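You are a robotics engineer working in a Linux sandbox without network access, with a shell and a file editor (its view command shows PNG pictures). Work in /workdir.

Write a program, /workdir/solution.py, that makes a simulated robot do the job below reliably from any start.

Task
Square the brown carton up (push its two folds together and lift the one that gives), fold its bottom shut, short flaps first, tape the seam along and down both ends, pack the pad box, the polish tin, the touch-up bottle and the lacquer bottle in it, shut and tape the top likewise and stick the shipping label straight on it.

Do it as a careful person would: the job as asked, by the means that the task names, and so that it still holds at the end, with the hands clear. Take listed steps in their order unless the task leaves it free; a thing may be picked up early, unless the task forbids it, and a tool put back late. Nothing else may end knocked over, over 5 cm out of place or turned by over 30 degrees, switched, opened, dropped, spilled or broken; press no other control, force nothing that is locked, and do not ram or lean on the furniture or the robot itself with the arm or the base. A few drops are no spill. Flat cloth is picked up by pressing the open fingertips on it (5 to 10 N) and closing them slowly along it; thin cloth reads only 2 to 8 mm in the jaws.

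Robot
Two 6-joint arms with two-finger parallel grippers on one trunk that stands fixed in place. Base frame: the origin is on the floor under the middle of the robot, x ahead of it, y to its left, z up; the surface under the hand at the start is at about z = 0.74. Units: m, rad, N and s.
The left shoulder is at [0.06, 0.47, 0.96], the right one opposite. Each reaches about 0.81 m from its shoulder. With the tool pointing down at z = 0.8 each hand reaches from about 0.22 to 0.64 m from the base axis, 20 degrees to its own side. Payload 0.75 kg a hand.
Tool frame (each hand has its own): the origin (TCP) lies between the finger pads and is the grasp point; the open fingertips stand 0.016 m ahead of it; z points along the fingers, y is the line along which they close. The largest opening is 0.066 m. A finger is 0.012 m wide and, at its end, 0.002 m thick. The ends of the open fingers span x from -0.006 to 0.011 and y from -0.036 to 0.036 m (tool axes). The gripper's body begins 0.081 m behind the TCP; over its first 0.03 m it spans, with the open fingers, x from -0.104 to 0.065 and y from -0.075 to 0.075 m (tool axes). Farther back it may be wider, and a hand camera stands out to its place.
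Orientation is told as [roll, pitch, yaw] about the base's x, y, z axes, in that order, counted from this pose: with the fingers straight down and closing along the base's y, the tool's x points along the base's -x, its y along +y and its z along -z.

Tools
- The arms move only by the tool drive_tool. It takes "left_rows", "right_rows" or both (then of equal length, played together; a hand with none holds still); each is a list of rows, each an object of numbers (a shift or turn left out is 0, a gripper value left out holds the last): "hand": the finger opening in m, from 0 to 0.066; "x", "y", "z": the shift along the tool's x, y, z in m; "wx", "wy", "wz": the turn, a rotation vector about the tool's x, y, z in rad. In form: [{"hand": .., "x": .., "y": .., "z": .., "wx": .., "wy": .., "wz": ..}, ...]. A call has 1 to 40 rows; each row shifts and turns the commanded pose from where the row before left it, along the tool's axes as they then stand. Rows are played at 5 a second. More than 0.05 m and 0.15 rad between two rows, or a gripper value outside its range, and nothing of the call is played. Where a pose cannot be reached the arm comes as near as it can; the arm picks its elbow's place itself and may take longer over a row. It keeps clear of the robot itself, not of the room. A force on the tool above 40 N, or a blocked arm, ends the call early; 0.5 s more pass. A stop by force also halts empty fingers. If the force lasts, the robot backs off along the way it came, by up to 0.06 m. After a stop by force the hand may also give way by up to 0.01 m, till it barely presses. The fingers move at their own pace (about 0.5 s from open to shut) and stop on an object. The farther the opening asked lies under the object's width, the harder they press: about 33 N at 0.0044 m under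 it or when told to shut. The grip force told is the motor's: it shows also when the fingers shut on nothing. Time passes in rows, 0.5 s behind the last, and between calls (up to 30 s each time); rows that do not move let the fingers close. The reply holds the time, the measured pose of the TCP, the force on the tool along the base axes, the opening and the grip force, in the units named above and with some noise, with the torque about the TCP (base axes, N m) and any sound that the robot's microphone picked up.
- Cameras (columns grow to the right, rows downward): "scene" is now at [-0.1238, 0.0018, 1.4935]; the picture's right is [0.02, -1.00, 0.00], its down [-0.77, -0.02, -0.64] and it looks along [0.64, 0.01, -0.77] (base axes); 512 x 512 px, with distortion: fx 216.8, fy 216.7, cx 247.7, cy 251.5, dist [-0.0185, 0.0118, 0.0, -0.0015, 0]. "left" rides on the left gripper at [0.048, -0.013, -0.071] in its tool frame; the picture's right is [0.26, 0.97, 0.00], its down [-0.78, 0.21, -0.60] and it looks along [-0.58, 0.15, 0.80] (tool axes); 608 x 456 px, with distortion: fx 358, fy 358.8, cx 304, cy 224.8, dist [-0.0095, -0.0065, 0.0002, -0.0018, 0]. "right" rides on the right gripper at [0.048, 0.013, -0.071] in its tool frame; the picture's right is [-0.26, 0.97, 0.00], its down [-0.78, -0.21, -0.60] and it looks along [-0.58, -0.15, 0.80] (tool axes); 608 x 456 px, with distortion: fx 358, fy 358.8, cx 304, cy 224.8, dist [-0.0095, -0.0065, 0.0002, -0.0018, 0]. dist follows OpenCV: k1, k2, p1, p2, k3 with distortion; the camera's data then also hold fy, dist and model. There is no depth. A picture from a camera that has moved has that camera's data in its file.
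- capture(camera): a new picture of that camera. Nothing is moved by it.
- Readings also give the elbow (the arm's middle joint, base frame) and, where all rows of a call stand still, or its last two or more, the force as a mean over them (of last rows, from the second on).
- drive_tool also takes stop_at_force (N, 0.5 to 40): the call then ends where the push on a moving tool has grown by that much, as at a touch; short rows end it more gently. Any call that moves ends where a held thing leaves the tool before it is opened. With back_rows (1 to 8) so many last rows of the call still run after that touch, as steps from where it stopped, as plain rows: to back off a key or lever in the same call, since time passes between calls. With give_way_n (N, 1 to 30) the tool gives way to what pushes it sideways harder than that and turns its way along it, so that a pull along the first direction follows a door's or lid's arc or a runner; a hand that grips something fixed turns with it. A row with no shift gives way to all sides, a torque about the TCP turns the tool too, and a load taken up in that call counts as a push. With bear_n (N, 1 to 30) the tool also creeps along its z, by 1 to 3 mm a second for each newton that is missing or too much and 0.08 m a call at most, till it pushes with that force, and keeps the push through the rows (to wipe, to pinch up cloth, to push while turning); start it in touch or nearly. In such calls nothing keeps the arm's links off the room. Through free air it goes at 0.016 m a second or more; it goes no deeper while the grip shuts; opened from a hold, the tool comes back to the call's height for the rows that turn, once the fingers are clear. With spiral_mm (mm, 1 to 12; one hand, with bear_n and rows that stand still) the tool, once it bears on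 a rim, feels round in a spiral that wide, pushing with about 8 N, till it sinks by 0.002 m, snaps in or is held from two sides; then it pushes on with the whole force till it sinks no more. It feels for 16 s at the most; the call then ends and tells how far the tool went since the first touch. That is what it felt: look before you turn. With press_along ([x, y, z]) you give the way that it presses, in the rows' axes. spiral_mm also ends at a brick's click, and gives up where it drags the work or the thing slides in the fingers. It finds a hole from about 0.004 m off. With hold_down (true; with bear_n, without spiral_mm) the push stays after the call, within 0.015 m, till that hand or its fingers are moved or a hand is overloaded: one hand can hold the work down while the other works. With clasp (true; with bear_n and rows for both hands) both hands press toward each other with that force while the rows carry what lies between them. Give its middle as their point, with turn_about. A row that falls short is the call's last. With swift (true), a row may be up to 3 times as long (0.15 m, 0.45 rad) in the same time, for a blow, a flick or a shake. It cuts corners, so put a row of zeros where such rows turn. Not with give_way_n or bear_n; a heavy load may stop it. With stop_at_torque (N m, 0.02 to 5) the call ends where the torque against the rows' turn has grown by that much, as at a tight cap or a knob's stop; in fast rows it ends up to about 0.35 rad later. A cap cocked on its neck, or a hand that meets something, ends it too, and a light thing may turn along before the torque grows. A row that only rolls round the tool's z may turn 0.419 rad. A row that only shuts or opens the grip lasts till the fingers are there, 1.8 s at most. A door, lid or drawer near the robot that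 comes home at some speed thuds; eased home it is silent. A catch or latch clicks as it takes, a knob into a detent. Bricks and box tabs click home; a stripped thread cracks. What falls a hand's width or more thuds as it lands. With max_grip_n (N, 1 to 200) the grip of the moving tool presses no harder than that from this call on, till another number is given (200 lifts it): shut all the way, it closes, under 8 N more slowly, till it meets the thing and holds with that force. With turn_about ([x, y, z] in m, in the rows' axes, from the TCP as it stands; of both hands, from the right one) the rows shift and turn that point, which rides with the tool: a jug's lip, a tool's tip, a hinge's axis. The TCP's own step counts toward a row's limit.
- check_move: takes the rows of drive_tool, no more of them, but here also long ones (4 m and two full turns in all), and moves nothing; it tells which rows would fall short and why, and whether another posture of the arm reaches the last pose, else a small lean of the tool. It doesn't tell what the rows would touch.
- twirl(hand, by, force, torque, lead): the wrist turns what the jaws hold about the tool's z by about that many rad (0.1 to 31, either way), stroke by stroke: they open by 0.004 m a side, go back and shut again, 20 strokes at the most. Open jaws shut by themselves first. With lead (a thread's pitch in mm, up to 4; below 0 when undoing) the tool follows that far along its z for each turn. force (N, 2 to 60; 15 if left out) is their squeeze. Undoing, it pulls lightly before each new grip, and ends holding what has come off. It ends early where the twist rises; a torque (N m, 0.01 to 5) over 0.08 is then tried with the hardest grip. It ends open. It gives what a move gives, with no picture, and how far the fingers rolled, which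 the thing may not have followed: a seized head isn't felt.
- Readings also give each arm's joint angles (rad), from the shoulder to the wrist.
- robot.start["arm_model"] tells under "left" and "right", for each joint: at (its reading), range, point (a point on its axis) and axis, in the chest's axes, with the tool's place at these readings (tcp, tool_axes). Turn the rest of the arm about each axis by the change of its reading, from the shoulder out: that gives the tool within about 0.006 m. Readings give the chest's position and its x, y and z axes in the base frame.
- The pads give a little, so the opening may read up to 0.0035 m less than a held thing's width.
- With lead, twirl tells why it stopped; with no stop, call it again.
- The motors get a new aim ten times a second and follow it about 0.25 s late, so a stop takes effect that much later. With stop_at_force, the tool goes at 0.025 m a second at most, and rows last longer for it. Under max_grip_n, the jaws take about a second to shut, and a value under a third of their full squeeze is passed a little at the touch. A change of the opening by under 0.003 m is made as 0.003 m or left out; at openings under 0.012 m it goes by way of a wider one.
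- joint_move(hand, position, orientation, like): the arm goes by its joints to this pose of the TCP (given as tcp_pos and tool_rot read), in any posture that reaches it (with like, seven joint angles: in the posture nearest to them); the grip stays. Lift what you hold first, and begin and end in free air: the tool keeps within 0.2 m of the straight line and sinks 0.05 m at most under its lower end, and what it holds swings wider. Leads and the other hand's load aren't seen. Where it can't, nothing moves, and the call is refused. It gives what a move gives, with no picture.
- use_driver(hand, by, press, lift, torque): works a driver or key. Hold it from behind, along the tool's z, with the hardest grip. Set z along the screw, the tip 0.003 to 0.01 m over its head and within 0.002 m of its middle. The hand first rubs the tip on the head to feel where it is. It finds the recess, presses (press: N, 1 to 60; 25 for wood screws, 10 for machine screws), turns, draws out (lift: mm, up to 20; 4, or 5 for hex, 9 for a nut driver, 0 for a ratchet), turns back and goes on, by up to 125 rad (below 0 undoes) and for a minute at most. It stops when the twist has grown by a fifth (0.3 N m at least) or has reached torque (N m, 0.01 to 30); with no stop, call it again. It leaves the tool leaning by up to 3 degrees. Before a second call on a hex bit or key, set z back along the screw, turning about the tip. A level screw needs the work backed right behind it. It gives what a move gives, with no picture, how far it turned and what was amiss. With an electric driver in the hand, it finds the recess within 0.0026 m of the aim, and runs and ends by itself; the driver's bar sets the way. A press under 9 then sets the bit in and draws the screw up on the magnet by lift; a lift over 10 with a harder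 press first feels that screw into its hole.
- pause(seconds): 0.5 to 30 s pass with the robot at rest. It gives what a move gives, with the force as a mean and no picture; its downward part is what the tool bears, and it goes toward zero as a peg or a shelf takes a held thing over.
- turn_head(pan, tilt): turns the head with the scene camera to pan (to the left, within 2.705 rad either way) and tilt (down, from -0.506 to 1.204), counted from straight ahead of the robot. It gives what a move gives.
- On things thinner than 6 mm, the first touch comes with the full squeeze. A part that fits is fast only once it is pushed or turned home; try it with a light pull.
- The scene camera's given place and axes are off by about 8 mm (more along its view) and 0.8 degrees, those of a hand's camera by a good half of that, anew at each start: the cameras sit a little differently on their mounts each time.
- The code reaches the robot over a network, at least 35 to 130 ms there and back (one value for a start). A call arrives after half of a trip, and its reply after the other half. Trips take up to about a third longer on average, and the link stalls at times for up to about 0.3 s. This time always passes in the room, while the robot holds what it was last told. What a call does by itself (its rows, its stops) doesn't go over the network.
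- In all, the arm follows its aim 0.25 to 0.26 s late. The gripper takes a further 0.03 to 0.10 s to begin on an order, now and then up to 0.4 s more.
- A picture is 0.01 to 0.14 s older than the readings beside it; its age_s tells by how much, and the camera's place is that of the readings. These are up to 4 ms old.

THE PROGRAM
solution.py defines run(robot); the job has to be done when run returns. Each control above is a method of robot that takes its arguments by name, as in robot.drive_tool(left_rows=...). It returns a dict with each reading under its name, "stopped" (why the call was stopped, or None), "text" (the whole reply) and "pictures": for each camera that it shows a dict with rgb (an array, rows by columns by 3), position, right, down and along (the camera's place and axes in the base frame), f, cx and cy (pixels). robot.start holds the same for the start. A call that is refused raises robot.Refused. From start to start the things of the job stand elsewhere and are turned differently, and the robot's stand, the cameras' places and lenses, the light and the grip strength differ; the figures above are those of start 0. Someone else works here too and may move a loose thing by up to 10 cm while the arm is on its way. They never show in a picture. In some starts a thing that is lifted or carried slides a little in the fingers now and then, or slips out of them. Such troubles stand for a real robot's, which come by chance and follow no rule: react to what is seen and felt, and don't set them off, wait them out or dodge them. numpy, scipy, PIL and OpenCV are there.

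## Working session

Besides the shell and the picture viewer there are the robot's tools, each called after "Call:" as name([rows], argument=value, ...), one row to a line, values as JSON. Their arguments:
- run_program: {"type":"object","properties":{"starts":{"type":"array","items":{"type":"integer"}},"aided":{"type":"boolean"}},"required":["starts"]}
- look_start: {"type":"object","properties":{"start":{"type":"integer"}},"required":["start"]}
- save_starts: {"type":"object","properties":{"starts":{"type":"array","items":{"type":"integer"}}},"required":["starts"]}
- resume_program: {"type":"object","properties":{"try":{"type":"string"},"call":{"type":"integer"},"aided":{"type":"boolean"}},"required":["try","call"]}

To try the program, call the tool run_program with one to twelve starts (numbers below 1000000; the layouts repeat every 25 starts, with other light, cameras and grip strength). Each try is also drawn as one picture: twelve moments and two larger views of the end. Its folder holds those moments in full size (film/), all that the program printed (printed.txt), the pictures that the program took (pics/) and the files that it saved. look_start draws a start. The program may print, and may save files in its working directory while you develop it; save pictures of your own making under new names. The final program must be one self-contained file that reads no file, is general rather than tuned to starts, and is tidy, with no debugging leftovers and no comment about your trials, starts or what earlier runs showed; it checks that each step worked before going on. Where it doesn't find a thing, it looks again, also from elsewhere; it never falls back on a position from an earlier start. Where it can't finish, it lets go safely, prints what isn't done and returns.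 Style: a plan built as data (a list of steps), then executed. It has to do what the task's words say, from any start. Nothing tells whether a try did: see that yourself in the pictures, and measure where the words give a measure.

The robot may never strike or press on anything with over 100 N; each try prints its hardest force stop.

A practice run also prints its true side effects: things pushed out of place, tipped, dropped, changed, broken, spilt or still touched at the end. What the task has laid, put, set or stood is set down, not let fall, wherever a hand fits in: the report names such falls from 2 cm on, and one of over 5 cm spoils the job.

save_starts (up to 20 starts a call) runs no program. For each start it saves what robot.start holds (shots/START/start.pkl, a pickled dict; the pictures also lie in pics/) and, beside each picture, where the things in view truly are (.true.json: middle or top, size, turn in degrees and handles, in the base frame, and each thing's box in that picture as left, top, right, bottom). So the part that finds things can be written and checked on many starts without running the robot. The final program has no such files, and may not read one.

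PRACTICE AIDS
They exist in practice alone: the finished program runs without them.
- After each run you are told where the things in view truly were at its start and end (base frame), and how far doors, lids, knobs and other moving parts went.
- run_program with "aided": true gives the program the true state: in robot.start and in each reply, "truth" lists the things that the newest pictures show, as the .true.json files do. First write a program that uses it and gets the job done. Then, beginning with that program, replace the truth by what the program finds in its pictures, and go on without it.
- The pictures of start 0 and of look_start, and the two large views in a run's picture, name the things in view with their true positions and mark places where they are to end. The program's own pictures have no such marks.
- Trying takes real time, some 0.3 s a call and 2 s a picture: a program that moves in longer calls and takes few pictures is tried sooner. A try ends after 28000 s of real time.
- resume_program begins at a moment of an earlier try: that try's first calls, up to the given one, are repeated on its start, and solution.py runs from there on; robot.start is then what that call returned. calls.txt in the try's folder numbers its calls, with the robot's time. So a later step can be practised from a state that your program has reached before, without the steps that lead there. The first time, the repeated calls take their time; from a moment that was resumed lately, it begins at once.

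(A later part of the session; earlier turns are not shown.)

```bash
cd /workdir && cat src/e_box.py src/f_tape.py
```

```text
# ---------------------------------------------------------------- the standing carton
# Its frame lies in the middle of its upper rim, with x along the seam.

BOTTOM_SITE = Site(level(0.345, 0.015, TABLE, 41), (0.15, 0, 0.12, 0.04), 0.015)     # to fold and tape its bottom
TURNING_SITE = Site(level(0.36, -0.04, TABLE, 90), (0.245, -0.05, 0.03, 0.06), 0.06)   # to turn it over
TOP_SITE = Site(level(0.35, 0.003, TABLE, 42), (0.16, 0, 0.075, 0.045), 0.04)         # to pack, fold and tape its top
LABEL_SITE = Site(level(0.37, -0.07, TABLE, 90), (0.14, -0.1, 0.075, 0.1), 0.08)      # to label it


def note_standing(job):
    flare = max(0, *(-FLAP * sin(angle) for angle in job.flaps[1::2]))
    job.body.things['carton'] = [block(job.carton, (-LENGTH / 2 - CARD, LENGTH / 2 + CARD),
                                       (-WIDTH / 2 - CARD - flare, WIDTH / 2 + CARD + flare),
                                       (TABLE - job.carton.p[2], max(CARD, *(FLAP * cos(angle) for angle in job.flaps))))]


def look_at_standing(job):
    def shape_for(opened, *flaps):
        return carton_shape(opened, flaps, job.lower)

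    stages = ((0, 0), (0, -45), (90, -45), (90, 0), (90, 45), (90, 90))
    guesses = [(job.opened, *job.flaps)] + [(90, *stage, *stage) for stage in stages]
    job.opened, *flaps = look_at_carton(job, shape_for, guesses, (6, 15, 20, 15, 20))
    job.flaps = vec(*flaps)
    note_standing(job)


def cage_pose(leans):
    """The open fingers either side of one of two opposite corners."""
    def pose(side, x, y, z, yaw, lift, gap):
        box, sign, play = level(x, y, z, yaw), -INWARD[side], 0.0025
        on_end = box.at(sign * (LENGTH / 2 + CARD + play), sign * (WIDTH / 2 + CARD - 0.028), lift - 0.0185)
        on_side = box.at(sign * (LENGTH / 2 + CARD - 0.046), sign * (WIDTH / 2 + CARD + play), lift - 0.0185)
        inward = np.cross(UP, unit(on_side - on_end))
        return fingertips_at((on_end + on_side) / 2 - inward * gap, leaning(inward, leans[side]), TIP_BACK, norm(on_side - on_end))
    return pose


def cage_lean(side, keys):
    """The lean nearest to the usual one with which an arm can go through these keys."""
    return max((35, 30, 40, 25, 45, 20), key=lambda lean: min(
        best_start(side, ways_through(side, cage_pose({side: lean}), keys))[1], 0.15))


def slide_box(job, site, distance=0.008, angle=3.5):
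    """Slides and turns the standing carton to a place, caged between the hands by two corners."""
    goal = place_at(job, site)
    look_at_standing(job)
    for _ in range(3):
        start = job.carton
        if is_near(start, goal, distance, angle):
            return
        here, beyond = (*start.p, start.yaw), np.clip(goal.yaw - start.yaw, -4, 3.5)        # it lags in the cage
        there = (*goal.p[:2], start.p[2], goal.yaw + beyond)
        after = (*there[:3], goal.yaw)
        keys = [(*here, 0.03, 0.05), (*here, 0, 0.02), (*here, 0, 0), (*there, 0, 0),
                (*after, 0, 0), (*after, 0, 0.02), (*after, 0.03, 0.05)]
        pose = cage_pose({side: cage_lean(side, keys) for side in SIDES})
        approach_carton(job, pose, keys)
        job.body.sweep(SIDES, pose, keys, step=0.009)
        job.carton = level(*after)
        note_standing(job)
        look_at_standing(job)
    require(is_near(job.carton, goal, 2 * distance, 2 * angle), 'the carton does not come along')


def clasp_way(side, x, y, z, yaw, roll, gap, force):
    """The open fingertips flat on one end wall; at roll 0 the hand's bulky side is up."""
    axis = heading(yaw)
    inward, across = INWARD[side] * axis, turn_about(axis, roll) @ -UP
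    tilt = np.interp(roll, (0, 180), (8, -8))
    R = axes_from(inward * cos(tilt) + across * sin(tilt), across)
    point = vec(x, y, z) - inward * (LENGTH / 2 + CARD + gap + 0.006 * abs(sin(tilt)))
    return fingertips_at(point, R, opening=WIDE, force=inward * force)


def roll_box(job, start, end, height):
    """Clasps the carton by its end walls, lifts it, rolls it and sets it down.

    `start` and `end` are the point between the hands, its yaw and the hands' roll.
    """
    body, force = job.body, 5
    high_start, high_end = ((*key[:2], height, *key[3:]) for key in (start, end))
    near_start, near_end = ((*key[:2], key[2] + 0.03, *key[3:]) for key in (start, end))
    lift = [(*near_start, 0.035, 0), (*start, 0.012, 0), (*start, 0.004, 0), (*start, 0, 0),
            (*start, 0, force / 2), (*start, 0, force), (*high_start, 0, force)]
    roll = [lift[-1], (*high_end, 0, force)]
    lower = [roll[-1], (*end, 0, force), (*end, 0, 0), (*end, 0.015, 0), (*near_end, 0.035, 0)]
    approach_carton(job, clasp_way, lift, roll, lower)
    body.sweep(SIDES, clasp_way, lift)
    body.sweep(SIDES, clasp_way, roll, step=0.011)
    body.sweep(SIDES, clasp_way, lower, step=0.007)


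def turn_box_over(job):
    """Rolls the carton from its top flaps onto its taped bottom."""
    slide_box(job, TURNING_SITE, 0.015, 6)
    x, y, _ = place_at(job, TURNING_SITE).p
    roll_box(job, (*job.carton.p[:2], 0.843, job.carton.yaw, 180), (x, y, 0.8115, 90, 0), 0.882)
    job.carton = level(x, y, TABLE + HEIGHT + 0.0015, 90)
    job.opened, job.flaps, job.lower = 180 - job.opened, vec(0, 0, 0, 0), 90
    note_standing(job)
    look_at_standing(job)


def flap_way(hinge, out, R, opening, angle, radius, gap, push, face=1):
    """The fingertips on a flap that is folded in by `angle`: on its outer face (1) or its inner (-1)."""
    along = UP * cos(angle) - out * sin(angle)
    normal = face * (out * cos(angle) + UP * sin(angle))
    point = hinge + along * radius + normal * (CARD * (face > 0) + gap + 0.006 * abs(normal @ R[:, 0]))
    return fingertips_at(point, R, opening=opening, force=-normal * push)


def short_flap_pose(box):
    """At `roll` 1 the hand stands across the flap, so that the outer finger's pad grips it; at 0 it fits into the carton."""
    def pose(side, angle, radius, gap, push, roll):
        out, opening = -INWARD[side] * box.R[:, 0], 0.03 * roll
        R = leaning(out, -np.interp(angle, (70, 110), (20, 12)) - 15 * roll) @ yawed(90 * roll)
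        way = flap_way(box.p + out * LENGTH / 2 - UP * CARD, out, R, opening, angle, radius, gap, push)
        return way._replace(p=way.p - np.sign(R[:, 1] @ out) * R[:, 1] * opening / 2)
    return pose


def long_flap_pose(box, face=1):
    def pose(side, angle, radius, gap, push):
        out = -INWARD[side] * box.R[:, 1]
        R = leaning(-out, np.interp(angle, (-50, 0, 25), (8, 20, 45)) if face > 0 else np.interp(angle, (-75, 0), (25, 38)))
        return flap_way(box.p + out * WIDTH / 2, out, R, WIDE, angle, radius, gap, push, face)
    return pose


def bend_flaps(job, pose, near, bend, seconds, away):
    """Both hands come near a pair of flaps, bend them, hold them so and leave them; returns how far short they stayed."""
    body = job.body
    bend, away = near[-1:] + bend, bend[-1:] + away
    approach_carton(job, pose, near, bend, away)
    body.sweep(SIDES, pose, near)
    body.settle(*SIDES)
    body.sweep(SIDES, pose, bend, step=0.004)
    body.wait(seconds)
    short = max(body.miss(side) @ -unit(body.arms[side].force) for side in SIDES)
    body.sweep(SIDES, pose, away, step=0.006)
    return short


def flare_long_flaps(job, site):
    """Bends both long flaps outward, so that a hand fits between them."""
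    slide_box(job, site)
    start = max(job.flaps[1::2].max(), 0)
    bend_flaps(job, long_flap_pose(job.carton, face=-1), near=[(start, 0.1, 0.02, 0), (start, 0.055, 0.02, 0)],
               bend=[(start, 0.055, 0.008, 0), (-25, 0.052, 0.003, 4), (-50, 0.046, 0, 5.5), (-75, 0.041, 0, 6)], seconds=3,
               away=[(-45, 0.047, 0, 0), (-30, 0.055, 0.015, 0), (-30, 0.085, 0.04, 0)])
    job.flaps[1::2] = -45
    note_standing(job)
    look_at_standing(job)
    require(job.flaps[1::2].max() < -25, 'the long flaps do not stay out of the way')


def fold_short_flaps(job):
    """Folds both short flaps far in and holds them, so that they spring back to about level."""
    look_at_standing(job)
    short = bend_flaps(job, short_flap_pose(job.carton), near=[(0, 0.09, 0.02, 0, 1), (0, 0.06, 0.008, 0, 1)],
                       bend=[(5, 0.06, 0, 0, 1), (45, 0.058, 0, 2, 1), (75, 0.053, 0, 2.5, 0), (90, 0.05, 0, 3, 0),
                             (149, 0.047, 0, 6, 0)], seconds=30,
                       away=[(120, 0.047, 0.002, 1, 0), (80, 0.047, 0.004, 0, 0), (60, 0.047, 0.02, 0, 0), (0, 0.07, 0.03, 0, 0)])
    job.flaps[::2] = 90
    look_at_standing(job)
    require(short < 0.012 and job.flaps[::2].min() > 60, 'the short flaps do not stay down')


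def fold_long_flaps(job):
    """Folds both long flaps down; they spring back half way.

    While they lean outward, upright fingers push their edges: a push on their faces would lift the carton.
    """
    look_at_standing(job)
    start = job.flaps[1::2].min()
    near = ([(start, 0.095, 0.02, 0), (start - 15, 0.075, 0.01, 0), (start + 10, 0.045, 0, 2)] if start < 0
            else [(start, 0.06, 0.04, 0), (start, 0.045, 0.012, 0), (start, 0.045, 0, 0)])
    bend = [key for key in ((-35, 0.045, 0, 2), (0, 0.043, 0, 5), (30, 0.045, 0, 7), (90, 0.045, 0, 7)) if key[0] > near[2][0]]
    short = bend_flaps(job, long_flap_pose(job.carton), near[:2], near[2:] + bend, seconds=8,
                       away=[(45, 0.045, 0, 0), (30, 0.045, 0, 0), (30, 0.06, 0.03, 0)])
    job.flaps[1::2] = 50
    look_at_standing(job)
    require(short < 0.012 and job.flaps[1::2].min() > 35, 'the long flaps do not go down')


# ---------------------------------------------------------------- taping

def gun_grasp(x, y, z, pitch):
    return Frame(vec(x, y, z), rot_y(-math.radians(pitch)) @ HAND_DOWN @ yawed(180))


GUN_GRASP = gun_grasp(-0.187, 0.0316, -0.003, 10)       # the tool as it takes the lying gun
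GUN_HANGING = gun_grasp(-0.193, 0.033, -0.007, 52)      # and once the gun has swung down to its stop
GUN_BALLS = np.array([(x, y, z, 0.018) for x, y in ((0, 0), (-0.012, 0.018), (-0.035, 0.03)) for z in (-0.014, 0.014)]
                     + [(-0.105 + 0.027 * cos(a), 0.06 + 0.027 * sin(a), 0, 0.034) for a in range(0, 360, 60)]
                     + [(x, 0.0316, 0, 0.02) for x in np.linspace(-0.17, -0.283, 5)])


def gun_load(grasp):
    balls = np.c_[grasp.local(GUN_BALLS[:, :3]), GUN_BALLS[:, 3]]
    return Load(balls, 0.35, grasp.local((-0.11, 0.04, 0)), grasp.local(ZERO))


class Roller:
    """Steers the gun's roller over a carton."""

    def __init__(self, body, box, grasp):
        self.body, self.box, self.grasp = body, box, grasp
        self.stray = ZERO       # how far the soft arm lets it stray sideways for each newton of its push

    def pose(self, _, along, height, pitch, push_along, push_up):
        """The roller at `along` and `height` from the middle of the lid, the handle raised by `pitch`."""
        seam = self.box.R[:, 0]
        x, y = -seam * cos(pitch) - UP * sin(pitch), -seam * sin(pitch) + UP * cos(pitch)
        force = seam * push_along + UP * push_up
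        gun = Frame(self.box.at(along, 0, CARD + height) - self.stray * norm(force), np.c_[x, y, np.cross(x, y)])
        return Way(*(gun * self.grasp), force=force)

    def roll(self, keys, step=0.005):
        arm = self.body.arms['left']
        self.body.sweep(['left'], self.pose, keys, step)
        off = self.body.tool('left').place(arm.load.point) - Frame(*arm.way[:2]).place(arm.load.point)
        push = norm(arm.force)
        self.stray = np.clip(off - arm.force * (off @ arm.force) / push ** 2, -0.012, 0.012) / push if push > 3 else ZERO

    def press(self, keys):
        """Rolls from key to key. Where no tape is heard to come off, it goes over that stretch again, pressing harder.

        Returns how many stretches stayed silent.
        """
        sounds, silent = self.body.sounds, 0
        for first, last in itertools.pairwise(vec(*key) for key in keys):
            sounds.clear()
            self.roll([first, last])
            for gain in (1.2, 1.45):
                if 'rip' not in sounds:
                    harder = (1, 1, 1, gain, gain)
                    self.roll([last, first * harder, last * harder])
            silent += 'rip' not in sounds
        return silent


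def hold_pose(box):
    """The right hand's open fingertips on the lid, one on each long flap."""
    def pose(_, along, across, height, push):
        R = leaning(heading(box.yaw + np.interp(height, (0, 0.045), (52, 40))), 40)
        return fingertips_at(box.at(along, across, CARD + height), R, TIP_FRONT, WIDE, -UP * push)
    return pose


TAIL = 0.043
GUN_NEAR = [(-0.142, -0.01, 92, 0, 0), (-0.13, -TAIL, 92, 0, 0)]
GUN_UP_WALL = [(-0.118, -TAIL, 92, 0, 0), (-0.115, -TAIL, 92, 5.5, 0), (-0.115, -0.012, 92, 5.5, 1)]
GUN_OVER_EDGE = [GUN_UP_WALL[-1], (-0.115, -0.004, 92, 0, 1), (-0.117, 0.018, 92, 0, 1), (-0.088, 0.018, 92, 1, 0),
                 (-0.088, 0.012, 92, 0, -7)]
GUN_ONTO_LID = [GUN_OVER_EDGE[-1], (-0.091, 0.012, 92, 0, -14), (-0.069, 0.012, 88, 0, -14)]
GUN_ALONG = [(along, 0.012, np.interp(along, (-0.069, 0, 0.085), (88, 64, 39)), 0, np.interp(along, (-0.04, 0.085), (-14, -9)))
             for along in np.linspace(-0.069, 0.085, 8)]
GUN_OFF_LID = [GUN_ALONG[-1], (0.1, 0.012, 35, 1, -6), (0.112, 0.01, 35, 2, 0), (0.121, 0.005, 35, 1, 0), (0.121, -0.011, 35, 0, -1)]
GUN_DOWN_WALL = [GUN_OFF_LID[-1], (0.115, -0.011, 35, -6.5, -1), (0.115, -TAIL + 0.003, 35, -6.5, -1)]
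GUN_CUT = [GUN_DOWN_WALL[-1], (0.115, -TAIL, 58, -5, 0), (0.115, -TAIL, 58, 0, 0), (0.135, -TAIL, 58, 0, 0), (0.135, 0.03, 58, 0, 0)]
HOLD_FAR = [(0.065, 0, 0.07, 0), (0.065, 0, 0.04, 0), (0.065, 0, 0, 20)]
HOLD_ASIDE = [HOLD_FAR[-1], (0.065, 0, 0, 0), (0.065, -0.01, 0.02, 0), (-0.03, -0.16, 0.05, 0)]
HOLD_NEAR = [HOLD_ASIDE[-1], (-0.05, 0, 0.04, 0), (-0.05, 0, 0.005, 0), (-0.05, 0, 0, 0), (-0.05, 0, 0, 15)]
HOLD_AWAY = [HOLD_NEAR[-1], (-0.05, 0, 0, 0), (-0.05, 0, 0.03, 0), HOLD_ASIDE[-1]]
GUN_KEYS = GUN_NEAR + GUN_OVER_EDGE + GUN_ALONG + GUN_OFF_LID + GUN_CUT
HOLD_KEYS = HOLD_FAR + HOLD_ASIDE + HOLD_NEAR + HOLD_AWAY


def measure_grasp(job):
    """Sees how the gun sits in the left hand."""
    body, (_, grasp) = job.body, job.held['left']
    views, tool = [job.eyes.snap(camera) for camera in ('left', 'scene')], body.tool('left')
    result = fit(views, lambda change: (placed(tool * nudged(grasp, change).inverse, GUN.shape), [view.frame for view in views]),
                 np.zeros(6), (0.02, 0.1, 0.02, 0.006, 0.0015, 0.006), (0.02, 0.012, 0.006, 0.003, 0.002))
    require(result.support > 0.4, 'the tape gun does not sit in the hand as it should')
    grasp = nudged(grasp, result.values)
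    job.held['left'], body.arms['left'].load = (GUN, grasp), gun_load(grasp)
    return grasp


def take_gun(job):
    """Takes the gun by its handle, gently at first so that it swings down to its stop as it is lifted."""
    body = job.body
    way = Way(*(find(job, GUN) * GUN_GRASP), 0.05)
    body.travel({'left': [raised(way, 0.08), way, raised(way, 0.26)]})
    confirm(job, GUN, 'left')
    body.glide({'left': raised(way, 0.03)})
    body.settle('left')
    body.glide({'left': way}, step=0.008)
    body.grip('left', 0.0, max_grip_n=12)
    body.wait(1)
    require(0.012 < body.opening('left') < 0.03, 'the fingers missed the tape gun')
    del body.things[GUN.name]
    job.held['left'] = GUN, GUN_HANGING
    body.shift('left', UP * 0.16, step=0.008)
    body.wait(1)
    body.grip('left', 0.0, max_grip_n=200)
    body.arms['left'].load, body.arms['left'].opening = gun_load(GUN_HANGING), 0.02
    body.shift('left', UP * 0.08)
    measure_grasp(job)


def put_gun_back(job):
    """Lowers the gun onto its place, where it swings back to level between the loosened fingers."""
    body, place = job.body, job.places[GUN.name]
    way = Way(*(place * GUN_GRASP))
    body.travel({'left': [raised(way, 0.22), way]}, step=0.025)
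    body.glide({'left': raised(way, 0.145)}, step=0.015)
    body.arms['left'].load = EMPTY
    body.grip('left', 0.0, max_grip_n=12)
    body.glide({'left': raised(way, 0.002)}, step=0.008)
    body.grip('left', 0.05, max_grip_n=200)
    del job.held['left']
    body.shift('left', UP * 0.08, step=0.015)
    job.note(GUN, place)


def lay_tape(job):
    """One strip: up the near end wall, along the seam and down the far one, while the right hand holds the lid."""
    body, hold = job.body, hold_pose(job.carton)
    roller = Roller(body, job.carton, job.held['left'][1])
    approach_carton(job, roller.pose, GUN_KEYS, sides=['left'])
    roller.grasp = measure_grasp(job)
    roller.roll(GUN_NEAR, step=0.008)
    body.settle('left')
    body.approach(['right'], hold, HOLD_KEYS)
    body.sweep(['right'], hold, HOLD_FAR, step=0.005)
    roller.roll([GUN_NEAR[-1], GUN_UP_WALL[0]])
    require(roller.press(GUN_UP_WALL) == 0, 'the tape does not take on the near end')
    roller.roll(GUN_OVER_EDGE[:2])
    roller.roll(GUN_OVER_EDGE[1:])
    require(roller.press(GUN_ONTO_LID) < 2, 'the tape does not take on the lid')
    body.sweep(['right'], hold, HOLD_ASIDE, step=0.015)
    require(roller.press(GUN_ALONG) < 2, 'the tape does not run along the seam')
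    body.sweep(['right'], hold, HOLD_NEAR, step=0.012)
    roller.roll(GUN_OFF_LID)
    require(roller.press(GUN_DOWN_WALL) == 0, 'the tape does not take on the far end')
    roller.roll(GUN_CUT, step=0.006)
    require('snap' in body.sounds, 'the tape is not cut')
    body.sweep(['right'], hold, HOLD_AWAY, step=0.015)


def tape_seam(job, site):
    slide_box(job, site, 0.012, 5)
    job.body.rest('right')
    take_gun(job)
    lay_tape(job)
    job.flaps[1::2] = 90
    note_standing(job)
    put_gun_back(job)
    look_at_standing(job)
    require(job.flaps[1::2].min() > 70, 'the tape does not hold the flaps down')
```

```bash
cd /workdir && cat src/g_goods.py src/h_label.py src/i_plan.py
```

```text
# ---------------------------------------------------------------- the goods

SQUEEZE = 12
PARKING = [(0.5, -0.49), (0.41, -0.55), (0.5, -0.61), (0.41, -0.67), (0.59, -0.55), (0.5, -0.72)]

# A good's place in the carton: along and across the seam, the floor's height there, and how the hand holds it.
Berth = namedtuple('Berth', 'along across floor facing style')


def hold_on(good, facing, lean, offset=0.0, roll=0, skew=0):
    """The tool in a good's frame: its bulky side toward `facing`, its pads `offset` along from the middle."""
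    R = yawed(facing + skew) @ turn_about((1, 0, 0), roll) @ leaning(vec(1, 0, 0), lean)
    height = min(good.spans[0][2][1] - 0.009, 0.054)
    return Frame(heading(facing) * offset + UP * height - R @ vec(TIP_MIDDLE, 0, TIP - 0.007), R)


def hold_styles(good):
    """The leans and slants that a good may be taken with, the plainest first."""
    leans = range(10, 61, 10)
    if is_round(good):
        styles = itertools.product(leans, (0,), (0, -8, 8), (0,))
    else:
        styles = itertools.product((0, *leans), (0, -0.015, -0.025), (0, -8, 8, -16, 16), (0, -10, 10, -20, 20))
    return sorted(styles, key=lambda style: np.abs(style) @ (0.5, 800, 2.5, 2))


def descent(side, way, height, slant=0.0):
    """Ways that come down to this one, leaning away from the shoulder where the reach needs it.

    With a slant they come from behind the fingers, so that the hand's camera has the goal in view.
    """
    def most_leeway(tool):
        return max(map(leeway, joint_choices(side, tool)), default=-1)

    wanted, sideways = min(0.2, most_leeway(way) - 0.005), np.cross(way.p - SHOULDER[side], UP)
    ways, lean, back = [way], 0, UP - slant * way.R[:, 2] * (1, 1, 0)
    for rise in height * np.linspace(0, 1, 6 + int(height / 0.015))[1:] ** 1.3:
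        while most_leeway(high := Way(way.p + back * rise, turn_about(sideways, lean) @ way.R)) < wanted and lean < 40:
            lean += 2
        ways.insert(0, high)
    return ways


def opening_for(good):
    return min(WIDE, np.ptp(good.spans[0][1]) + 0.026)


def ease_of(job, side, good, tool):
    """How well an arm can come down to a tool pose, by its leeway and its gap to other things; or None."""
    if max(map(leeway, joint_choices(side, tool)), default=-1) < 0.035:
        return None
    ways = descent(side, Way(*tool), 0.06, 1)
    start, least = best_start(side, ways)
    if least < 0.03:
        return None
    track = trace(side, ways, start)
    gap = min(job.body.room(side, q, opening_for(good), [good.name])[1:-1].min() for q in track[::-4])
    q = track[-1]
    hand = job.body.arms[side].balls(q)[8:]
    if gap < 0.002 or abs(q[4]) < 0.15 or (hand[:, 2] - hand[:, 3]).min() < TABLE + 0.005:
        return None
    return 3 * min(least, 0.2) + 15 * min(gap, 0.03) - 0.08 * abs(q[5]) - 0.05 * abs(q[3])


def easiest(job, side, good, options):
    """Of these frames and holds for a good, the pair that an arm manages best; or None."""
    rated = [(ease, option) for option in options if (ease := ease_of(job, side, good, option[0] * option[1]))]
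    return max(rated, key=lambda pair: pair[0])[1] if rated else None


def hold_for(job, side, good, frame, style):
    option = easiest(job, side, good, [(frame, hold_on(good, facing, *style))
                                       for facing in range(0, 360, 5 if is_round(good) else 180)])
    return option and option[1]


def plan_carry(job, side, good, goals):
    """A hold that an arm can take a good with, and the first of the lists of goals that it can then set it on; or None."""
    for style in hold_styles(good):
        hold = hold_for(job, side, good, job.places[good.name], style)
        for frames in goals if hold else ():
            option = easiest(job, side, good, [(frame, hold) for frame in frames])
            if option:
                return good, side, hold, option[0]
    return None


def parking_goals(job, good):
    """The free places beside the right arm; the pad box is to point to the shoulder, so that it is easily taken again."""
    goals = []
    for x, y in PARKING:
        if all(norm(job.places[other.name].p[:2] - (x, y)) > 0.09 for other in GOODS if other is not good):
            outward = azimuth_of(vec(x, y, 0) - SHOULDER['right'])
            turns = range(0, 360, 15) if is_round(good) else (0, -20, 20, 180, 160, 200)
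            goals.append([level(x, y, TABLE, outward + angle) for angle in turns])
    return goals


def relay_goals(job, good):
    """Places on the flat carton from where the right arm can take a good on."""
    spots = [job.carton * level(x, y, 4 * CARD + 0.0005, 0) for x, y in ((0.02, -0.12), (0.07, -0.15), (-0.03, -0.1))]
    goals = [[spot * level(0, 0, 0, angle) for angle in range(0, 360, 15)] for spot in spots]
    return [[frame for frame in frames if is_round(good) or hold_for(job, 'right', good, frame, (30,))] for frames in goals]


def pick_good(job, good, side, hold):
    body, (length, width, height) = job.body, np.ptp(good.spans[0], axis=1)
    ways = descent(side, Way(*(job.places[good.name] * hold)), 0.06, 1)
    body.travel({side: [ways[0]._replace(opening=WIDE)] + ways[1:]})
    ways = descent(side, Way(*(confirm(job, good, side) * hold)), 0.06, 1)
    body.follow({side: [way._replace(opening=opening_for(good)) for way in ways[:4]]})
    body.settle(side)
    body.follow({side: ways[4:]})
    body.grip(side, 0.0, max_grip_n=SQUEEZE)
    body.wait(0.5)
    require(-0.007 < body.opening(side) - width < 0.012, f'the fingers missed the {good.name}')
    del body.things[good.name]
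    job.held[side] = good, hold
    body.arms[side].load = Load(np.array([[*hold.local(UP * height / 2), norm((length, height)) / 2]]))
    body.arms[side].opening = width
    body.follow({side: descent(side, ways[-1], 0.05)[-2::-1]})


def set_good(job, side, frame, height, slant=1):
    """Sets down what a hand holds, from that height, and goes back up."""
    body, (good, hold) = job.body, job.held[side]
    ways = descent(side, raised(Way(*(frame * hold)), 0.002), height)
    body.travel({side: ways}, step=0.025)
    middle = len(ways) // 3
    body.follow({side: ways[1:middle]})
    body.settle(side)
    require(body.opening(side) > 0.012, f'the {good.name} has slipped out')
    body.follow({side: ways[middle:]})
    body.arms[side].load = EMPTY
    body.grip(side, min(WIDE, body.opening(side) + 0.014), max_grip_n=200)
    del job.held[side]
    job.note(good, frame)
    body.follow({side: descent(side, ways[-1], height, slant)[-2::-1]})


def carry(job, good, side, hold, goal):
    if abs(job.body.arms[OTHER[side]].way.p[1]) < 0.35:
        job.body.rest(OTHER[side])
    pick_good(job, good, side, hold)
    set_good(job, side, goal, 0.06)
    job.body.grip(side, WIDE)
    confirm(job, good, side)


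def is_parked(job, good):
    return job.places[good.name].p[1] < PARKING[0][1] + 0.03


def set_goods_aside(job, goods=GOODS):
    """Clears the middle of the table. What the right arm cannot reach, the left one hands on by way of the flat carton."""
    for good in goods:
        if good.name not in job.places:
            find(job, good)
    while waiting := [good for good in goods if not is_parked(job, good)]:
        waiting.sort(key=lambda good: norm(job.places[good.name].p - SHOULDER['right']))
        plans = itertools.chain((plan_carry(job, 'right', good, parking_goals(job, good)) for good in waiting),
                                (plan_carry(job, 'left', good, relay_goals(job, good)) for good in waiting
                                 if job.opened == 2 and job.places[good.name].p[2] == TABLE))
        plan = next(filter(None, plans), None)
        require(plan, f'the {waiting[0].name} is out of reach')
        carry(job, *plan)


def pack(job, good, berth):
    """Stands a good on the carton's floor, clear of where the flaps will swing."""
    find(job, good)
    if not hold_for(job, 'right', good, job.places[good.name], berth.style):
        set_goods_aside(job, [good])
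    hold = hold_for(job, 'right', good, job.places[good.name], berth.style)
    require(hold, f'the {good.name} is out of reach')
    look_at_standing(job)
    job.body.rest('left')
    box = job.carton
    goal = box * level(berth.along, berth.across, TABLE + berth.floor - box.p[2], berth.facing - azimuth_of(-hold.R[:, 0]))
    pick_good(job, good, 'right', hold)
    set_good(job, 'right', goal, 0.195, slant=0)
    del job.body.things[good.name]
    if not measure(good, [job.eyes.peer('right', goal.at(*good.spot), -UP, 0.3)], goal, 0.02):
        strays = hunt(job, good, next(overviews(job)))
        require(not any(inspect(job, good, stray) for stray in strays[:2]), f'the {good.name} has fallen beside the carton')


# ---------------------------------------------------------------- the label

PINCH = 0.017 - LABEL_LENGTH / 2        # where along the label the fingertips hold it
LABEL_SPOT = level(0, -0.02, CARD, 180)  # its place on the lid: along the seam, and over the tape's edge


def pinch_pose(label, skew):
    """The left fingers over and under the label's near end, pitched down."""
    def pose(_, ahead, height, pitch, opening):
        axes = label.R @ yawed(skew)
        R = axes_from(axes[:, 0] * cos(pitch) - UP * sin(pitch), -axes[:, 1])
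        return fingertips_at(label.at(PINCH + ahead, 0, height), R, opening=opening)
    return pose


def peeling_keys(pitch):
    return ([(-0.05, 0.03, pitch, 0.03), (-0.03, 0, pitch, 0.03)], [(-0.03, 0, pitch, 0.03), (0, 0, pitch, 0.03)],
            [(0, 0, pitch, 0), (-0.002, 0.02, pitch, 0), (0.01, 0.06, pitch, 0), (0, 0.13, pitch, 0)])


def plan_pinch(job, label):
    """The flattest pitch and the least skew with which the left hand gets at the label."""
    for pitch, skew in sorted(itertools.product((25, 32, 39, 46), (0, -12, 12, -24, 24)), key=lambda o: o[0] + abs(o[1])):
        ways = ways_through('left', pinch_pose(label, skew), sum(peeling_keys(pitch), []))
        start, least = best_start('left', ways)
        if least > 0.08 and all(job.body.room('left', q, 0.03, [LABEL.name]).min() > 0.008
                                for q in trace('left', ways, start)[::6]):
            return pitch, skew
    raise Failure('the label is out of reach')


def peel_label(job):
    """Takes the label off its feeder; returns the pitch and skew of the pinch."""
    body, label = job.body, find(job, LABEL)
    pitch, skew = plan_pinch(job, label)
    pose, (near, pinch, peel) = pinch_pose(label, skew), peeling_keys(pitch)
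    body.approach(['left'], pose, near, pinch, peel)
    body.sweep(['left'], pose, near)
    body.settle('left')
    body.sweep(['left'], pose, pinch, step=0.005)
    body.grip('left', 0.0)
    body.wait(0.5)
    hold = label.inverse * body.tool('left')
    job.held['left'] = LABEL, hold
    body.arms['left'].load = Load(np.array([[*hold.local(ZERO), 0.055]]))
    body.sweep(['left'], pose, peel, step=0.004)
    return pitch, skew


def measure_label(job):
    """How the label in the left hand is shifted and turned from where it was meant to be."""
    meant, pinch = job.body.tool('left') * job.held['left'][1].inverse, Frame(vec(PINCH, 0, 0), np.eye(3))
    views = [job.eyes.peer('right', meant.p, vec(0.3, 0.6, -1), 0.27), job.eyes.snap('scene')]

    def model(values):
        drooping = pinch * Frame(ZERO, turn_about((0, 1, 0), values[3])) * pinch.inverse
        return placed(meant * drooping * level(*values[:2], 0, values[2]), label_shape()), [view.frame for view in views]

    result = fit(views, model, (0, 0, 0, 7), (0.004, 0.004, 8, 8), (0.012, 0.006, 0.003, 0.002))
    require(result.support > 0.35, 'the label has not come along')
    return level(*result.values[:2], 0, result.values[2])


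def smoothing_pose(spot):
    """The right hand's fingertips on the label where it lies."""
    def pose(_, along, height, push):
        return fingertips_at(spot.at(along, 0, height), leaning(-spot.R[:, 0], 30), TIP_FRONT, 0.04, -UP * push)
    return pose


def lay_label(job, pitch, skew):
    """Lays the label on the lid, far end first; the right hand holds that down while the left lets go, then smooths it."""
    body, spot, pitch = job.body, job.carton * LABEL_SPOT, pitch + 10
    near = [(0.018, 0.1, pitch, 0), (0.018, 0.06, pitch, 0)]
    lay = [near[-1], (0.018, 0.048, pitch, 0), (0.009, 0.035, pitch, 0), (0.004, 0.02, pitch, 0), (0.001, 0.008, pitch, 0)]
    leave = [(0.001, 0.008, pitch, 0.008), (-0.03, 0.012, pitch, 0.008), (-0.06, 0.05, pitch, 0.008)]
    hold = [(0.035, 0.05, 0), (0.035, 0.012, 0), (0.035, 0, 0), (0.035, 0, 8)]
    approach_carton(job, pinch_pose(spot, skew), near, lay, leave, sides=['left'])
    pinch, smooth = pinch_pose(spot * measure_label(job).inverse, skew), smoothing_pose(spot)
    body.sweep(['left'], pinch, near)
    body.settle('left')
    body.sweep(['left'], pinch, lay, step=0.004)
    body.arms['left'].load = EMPTY
    body.approach(['right'], smooth, hold)
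    body.sweep(['right'], smooth, hold, step=0.005)
    body.grip('left', 0.008)
    del job.held['left']
    body.sweep(['left'], pinch, leave, step=0.004)
    body.rest('left')
    presses = hold[-1:]
    for before, along in itertools.pairwise(np.linspace(0.035, -0.04, 6)):
        presses += [(before, 0, 0), (before, 0.012, 0), (along, 0.012, 0), (along, 0, 0), (along, 0, 10), (along, 0, 10)]
    body.sweep(['right'], smooth, presses + [(-0.04, 0, 0), (-0.04, 0.05, 0)])


def stick_label(job):
    slide_box(job, LABEL_SITE, 0.015, 8)
    job.body.rest('right')
    lay_label(job, *peel_label(job))
    look_at_standing(job)
    spot = job.carton * LABEL_SPOT
    found = measure(LABEL._replace(shape=label_shape()), watch(job, spot.p), spot, 0.03, range(-30, 31, 5))
    require(found and abs(wrap(found.yaw - spot.yaw)) < 8, 'the label does not lie straight on the lid')


# ---------------------------------------------------------------- the plan

Step = namedtuple('Step', 'text action arguments tries', defaults=((), 3))


def clear_hands(job):
    job.body.rest(*SIDES)


def shutting(end, site):
    return [Step(f"fold the {end}'s short flaps", fold_short_flaps),
            Step(f"fold the {end}'s long flaps", fold_long_flaps),
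            Step(f'tape the {end}', tape_seam, (site,))]


PLAN = [
    Step('find the carton and calibrate on it', calibrate),
    Step('find the other things', survey),
    Step('set the goods aside', set_goods_aside, tries=6),
    Step('draw the carton to the middle', drag_carton),
    Step('square the carton up', square_carton, tries=4),
    Step('stand it up', stand_carton_up),
    Step("spread the bottom's long flaps", flare_long_flaps, (BOTTOM_SITE,)),
    *shutting('bottom', BOTTOM_SITE),
    Step('turn it over', turn_box_over),
    Step("spread the top's long flaps", flare_long_flaps, (TOP_SITE,)),
    Step('pack the pad box', pack, (PAD_BOX, Berth(0.038, 0, 0.0075, 0, (15, -0.02)))),
    Step('pack the polish tin', pack, (TIN, Berth(-0.036, 0, 0.0075, 0, (-5,)))),
    Step('pack the touch-up bottle', pack, (TOUCH_UP, Berth(-0.004, 0.043, 0.005, 90, (15,)))),
    Step('pack the lacquer bottle', pack, (LACQUER, Berth(-0.004, -0.043, 0.005, -90, (5,)))),
    *shutting('top', TOP_SITE),
    Step('stick the label on', stick_label),
    Step('take the hands away', clear_hands),
]


def let_go(job):
    """Takes both hands off whatever they touch, and puts down what they hold."""
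    body = job.body
    for side, (thing, _) in list(job.held.items()):
        if body.opening(side) < 0.008:
            del job.held[side]
            job.places.pop(thing.name, None)
            body.arms[side].load = EMPTY
    for side, arm in body.arms.items():
        if not arm.aim_known:
            body.anchor(side)
        if side not in job.held and body.opening(side) > 0.008:
            body.grip(side, min(WIDE, body.opening(side) + 0.012), max_grip_n=200)
    ways = {side: arm.way for side, arm in body.arms.items() if body.room(side, arm.q)[:-1].min() < 0.02}
    if ways:
        body.glide(ways)
        body.glide({side: way._replace(p=way.p + UP * 0.02 - way.R[:, 2] * 0.03) for side, way in ways.items()}, step=0.008)
    for side, (thing, _) in list(job.held.items()):
        if thing is GUN:
            body.rest('right')
            put_gun_back(job)
        else:
            set_good(job, side, job.places[thing.name], 0.06)


def carry_out(job, step):
    """Tries a step till it works; tells whether it did."""
    for _ in range(step.tries):
        try:
            step.action(job, *step.arguments)
            return True
        except (Failure, job.body.robot.Refused) as trouble:
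            print(f'Trying to {step.text}: {trouble}.')
        try:
            let_go(job)
        except (Failure, job.body.robot.Refused) as trouble:
            print(f'Letting go: {trouble}.')
    return False


def run(robot):
    job = Job(robot)
    for number, step in enumerate(PLAN):
        if not carry_out(job, step):
            print('Not done:', '; '.join(later.text for later in PLAN[number:]))
            return
    print('The carton is packed, taped and labelled.')
```

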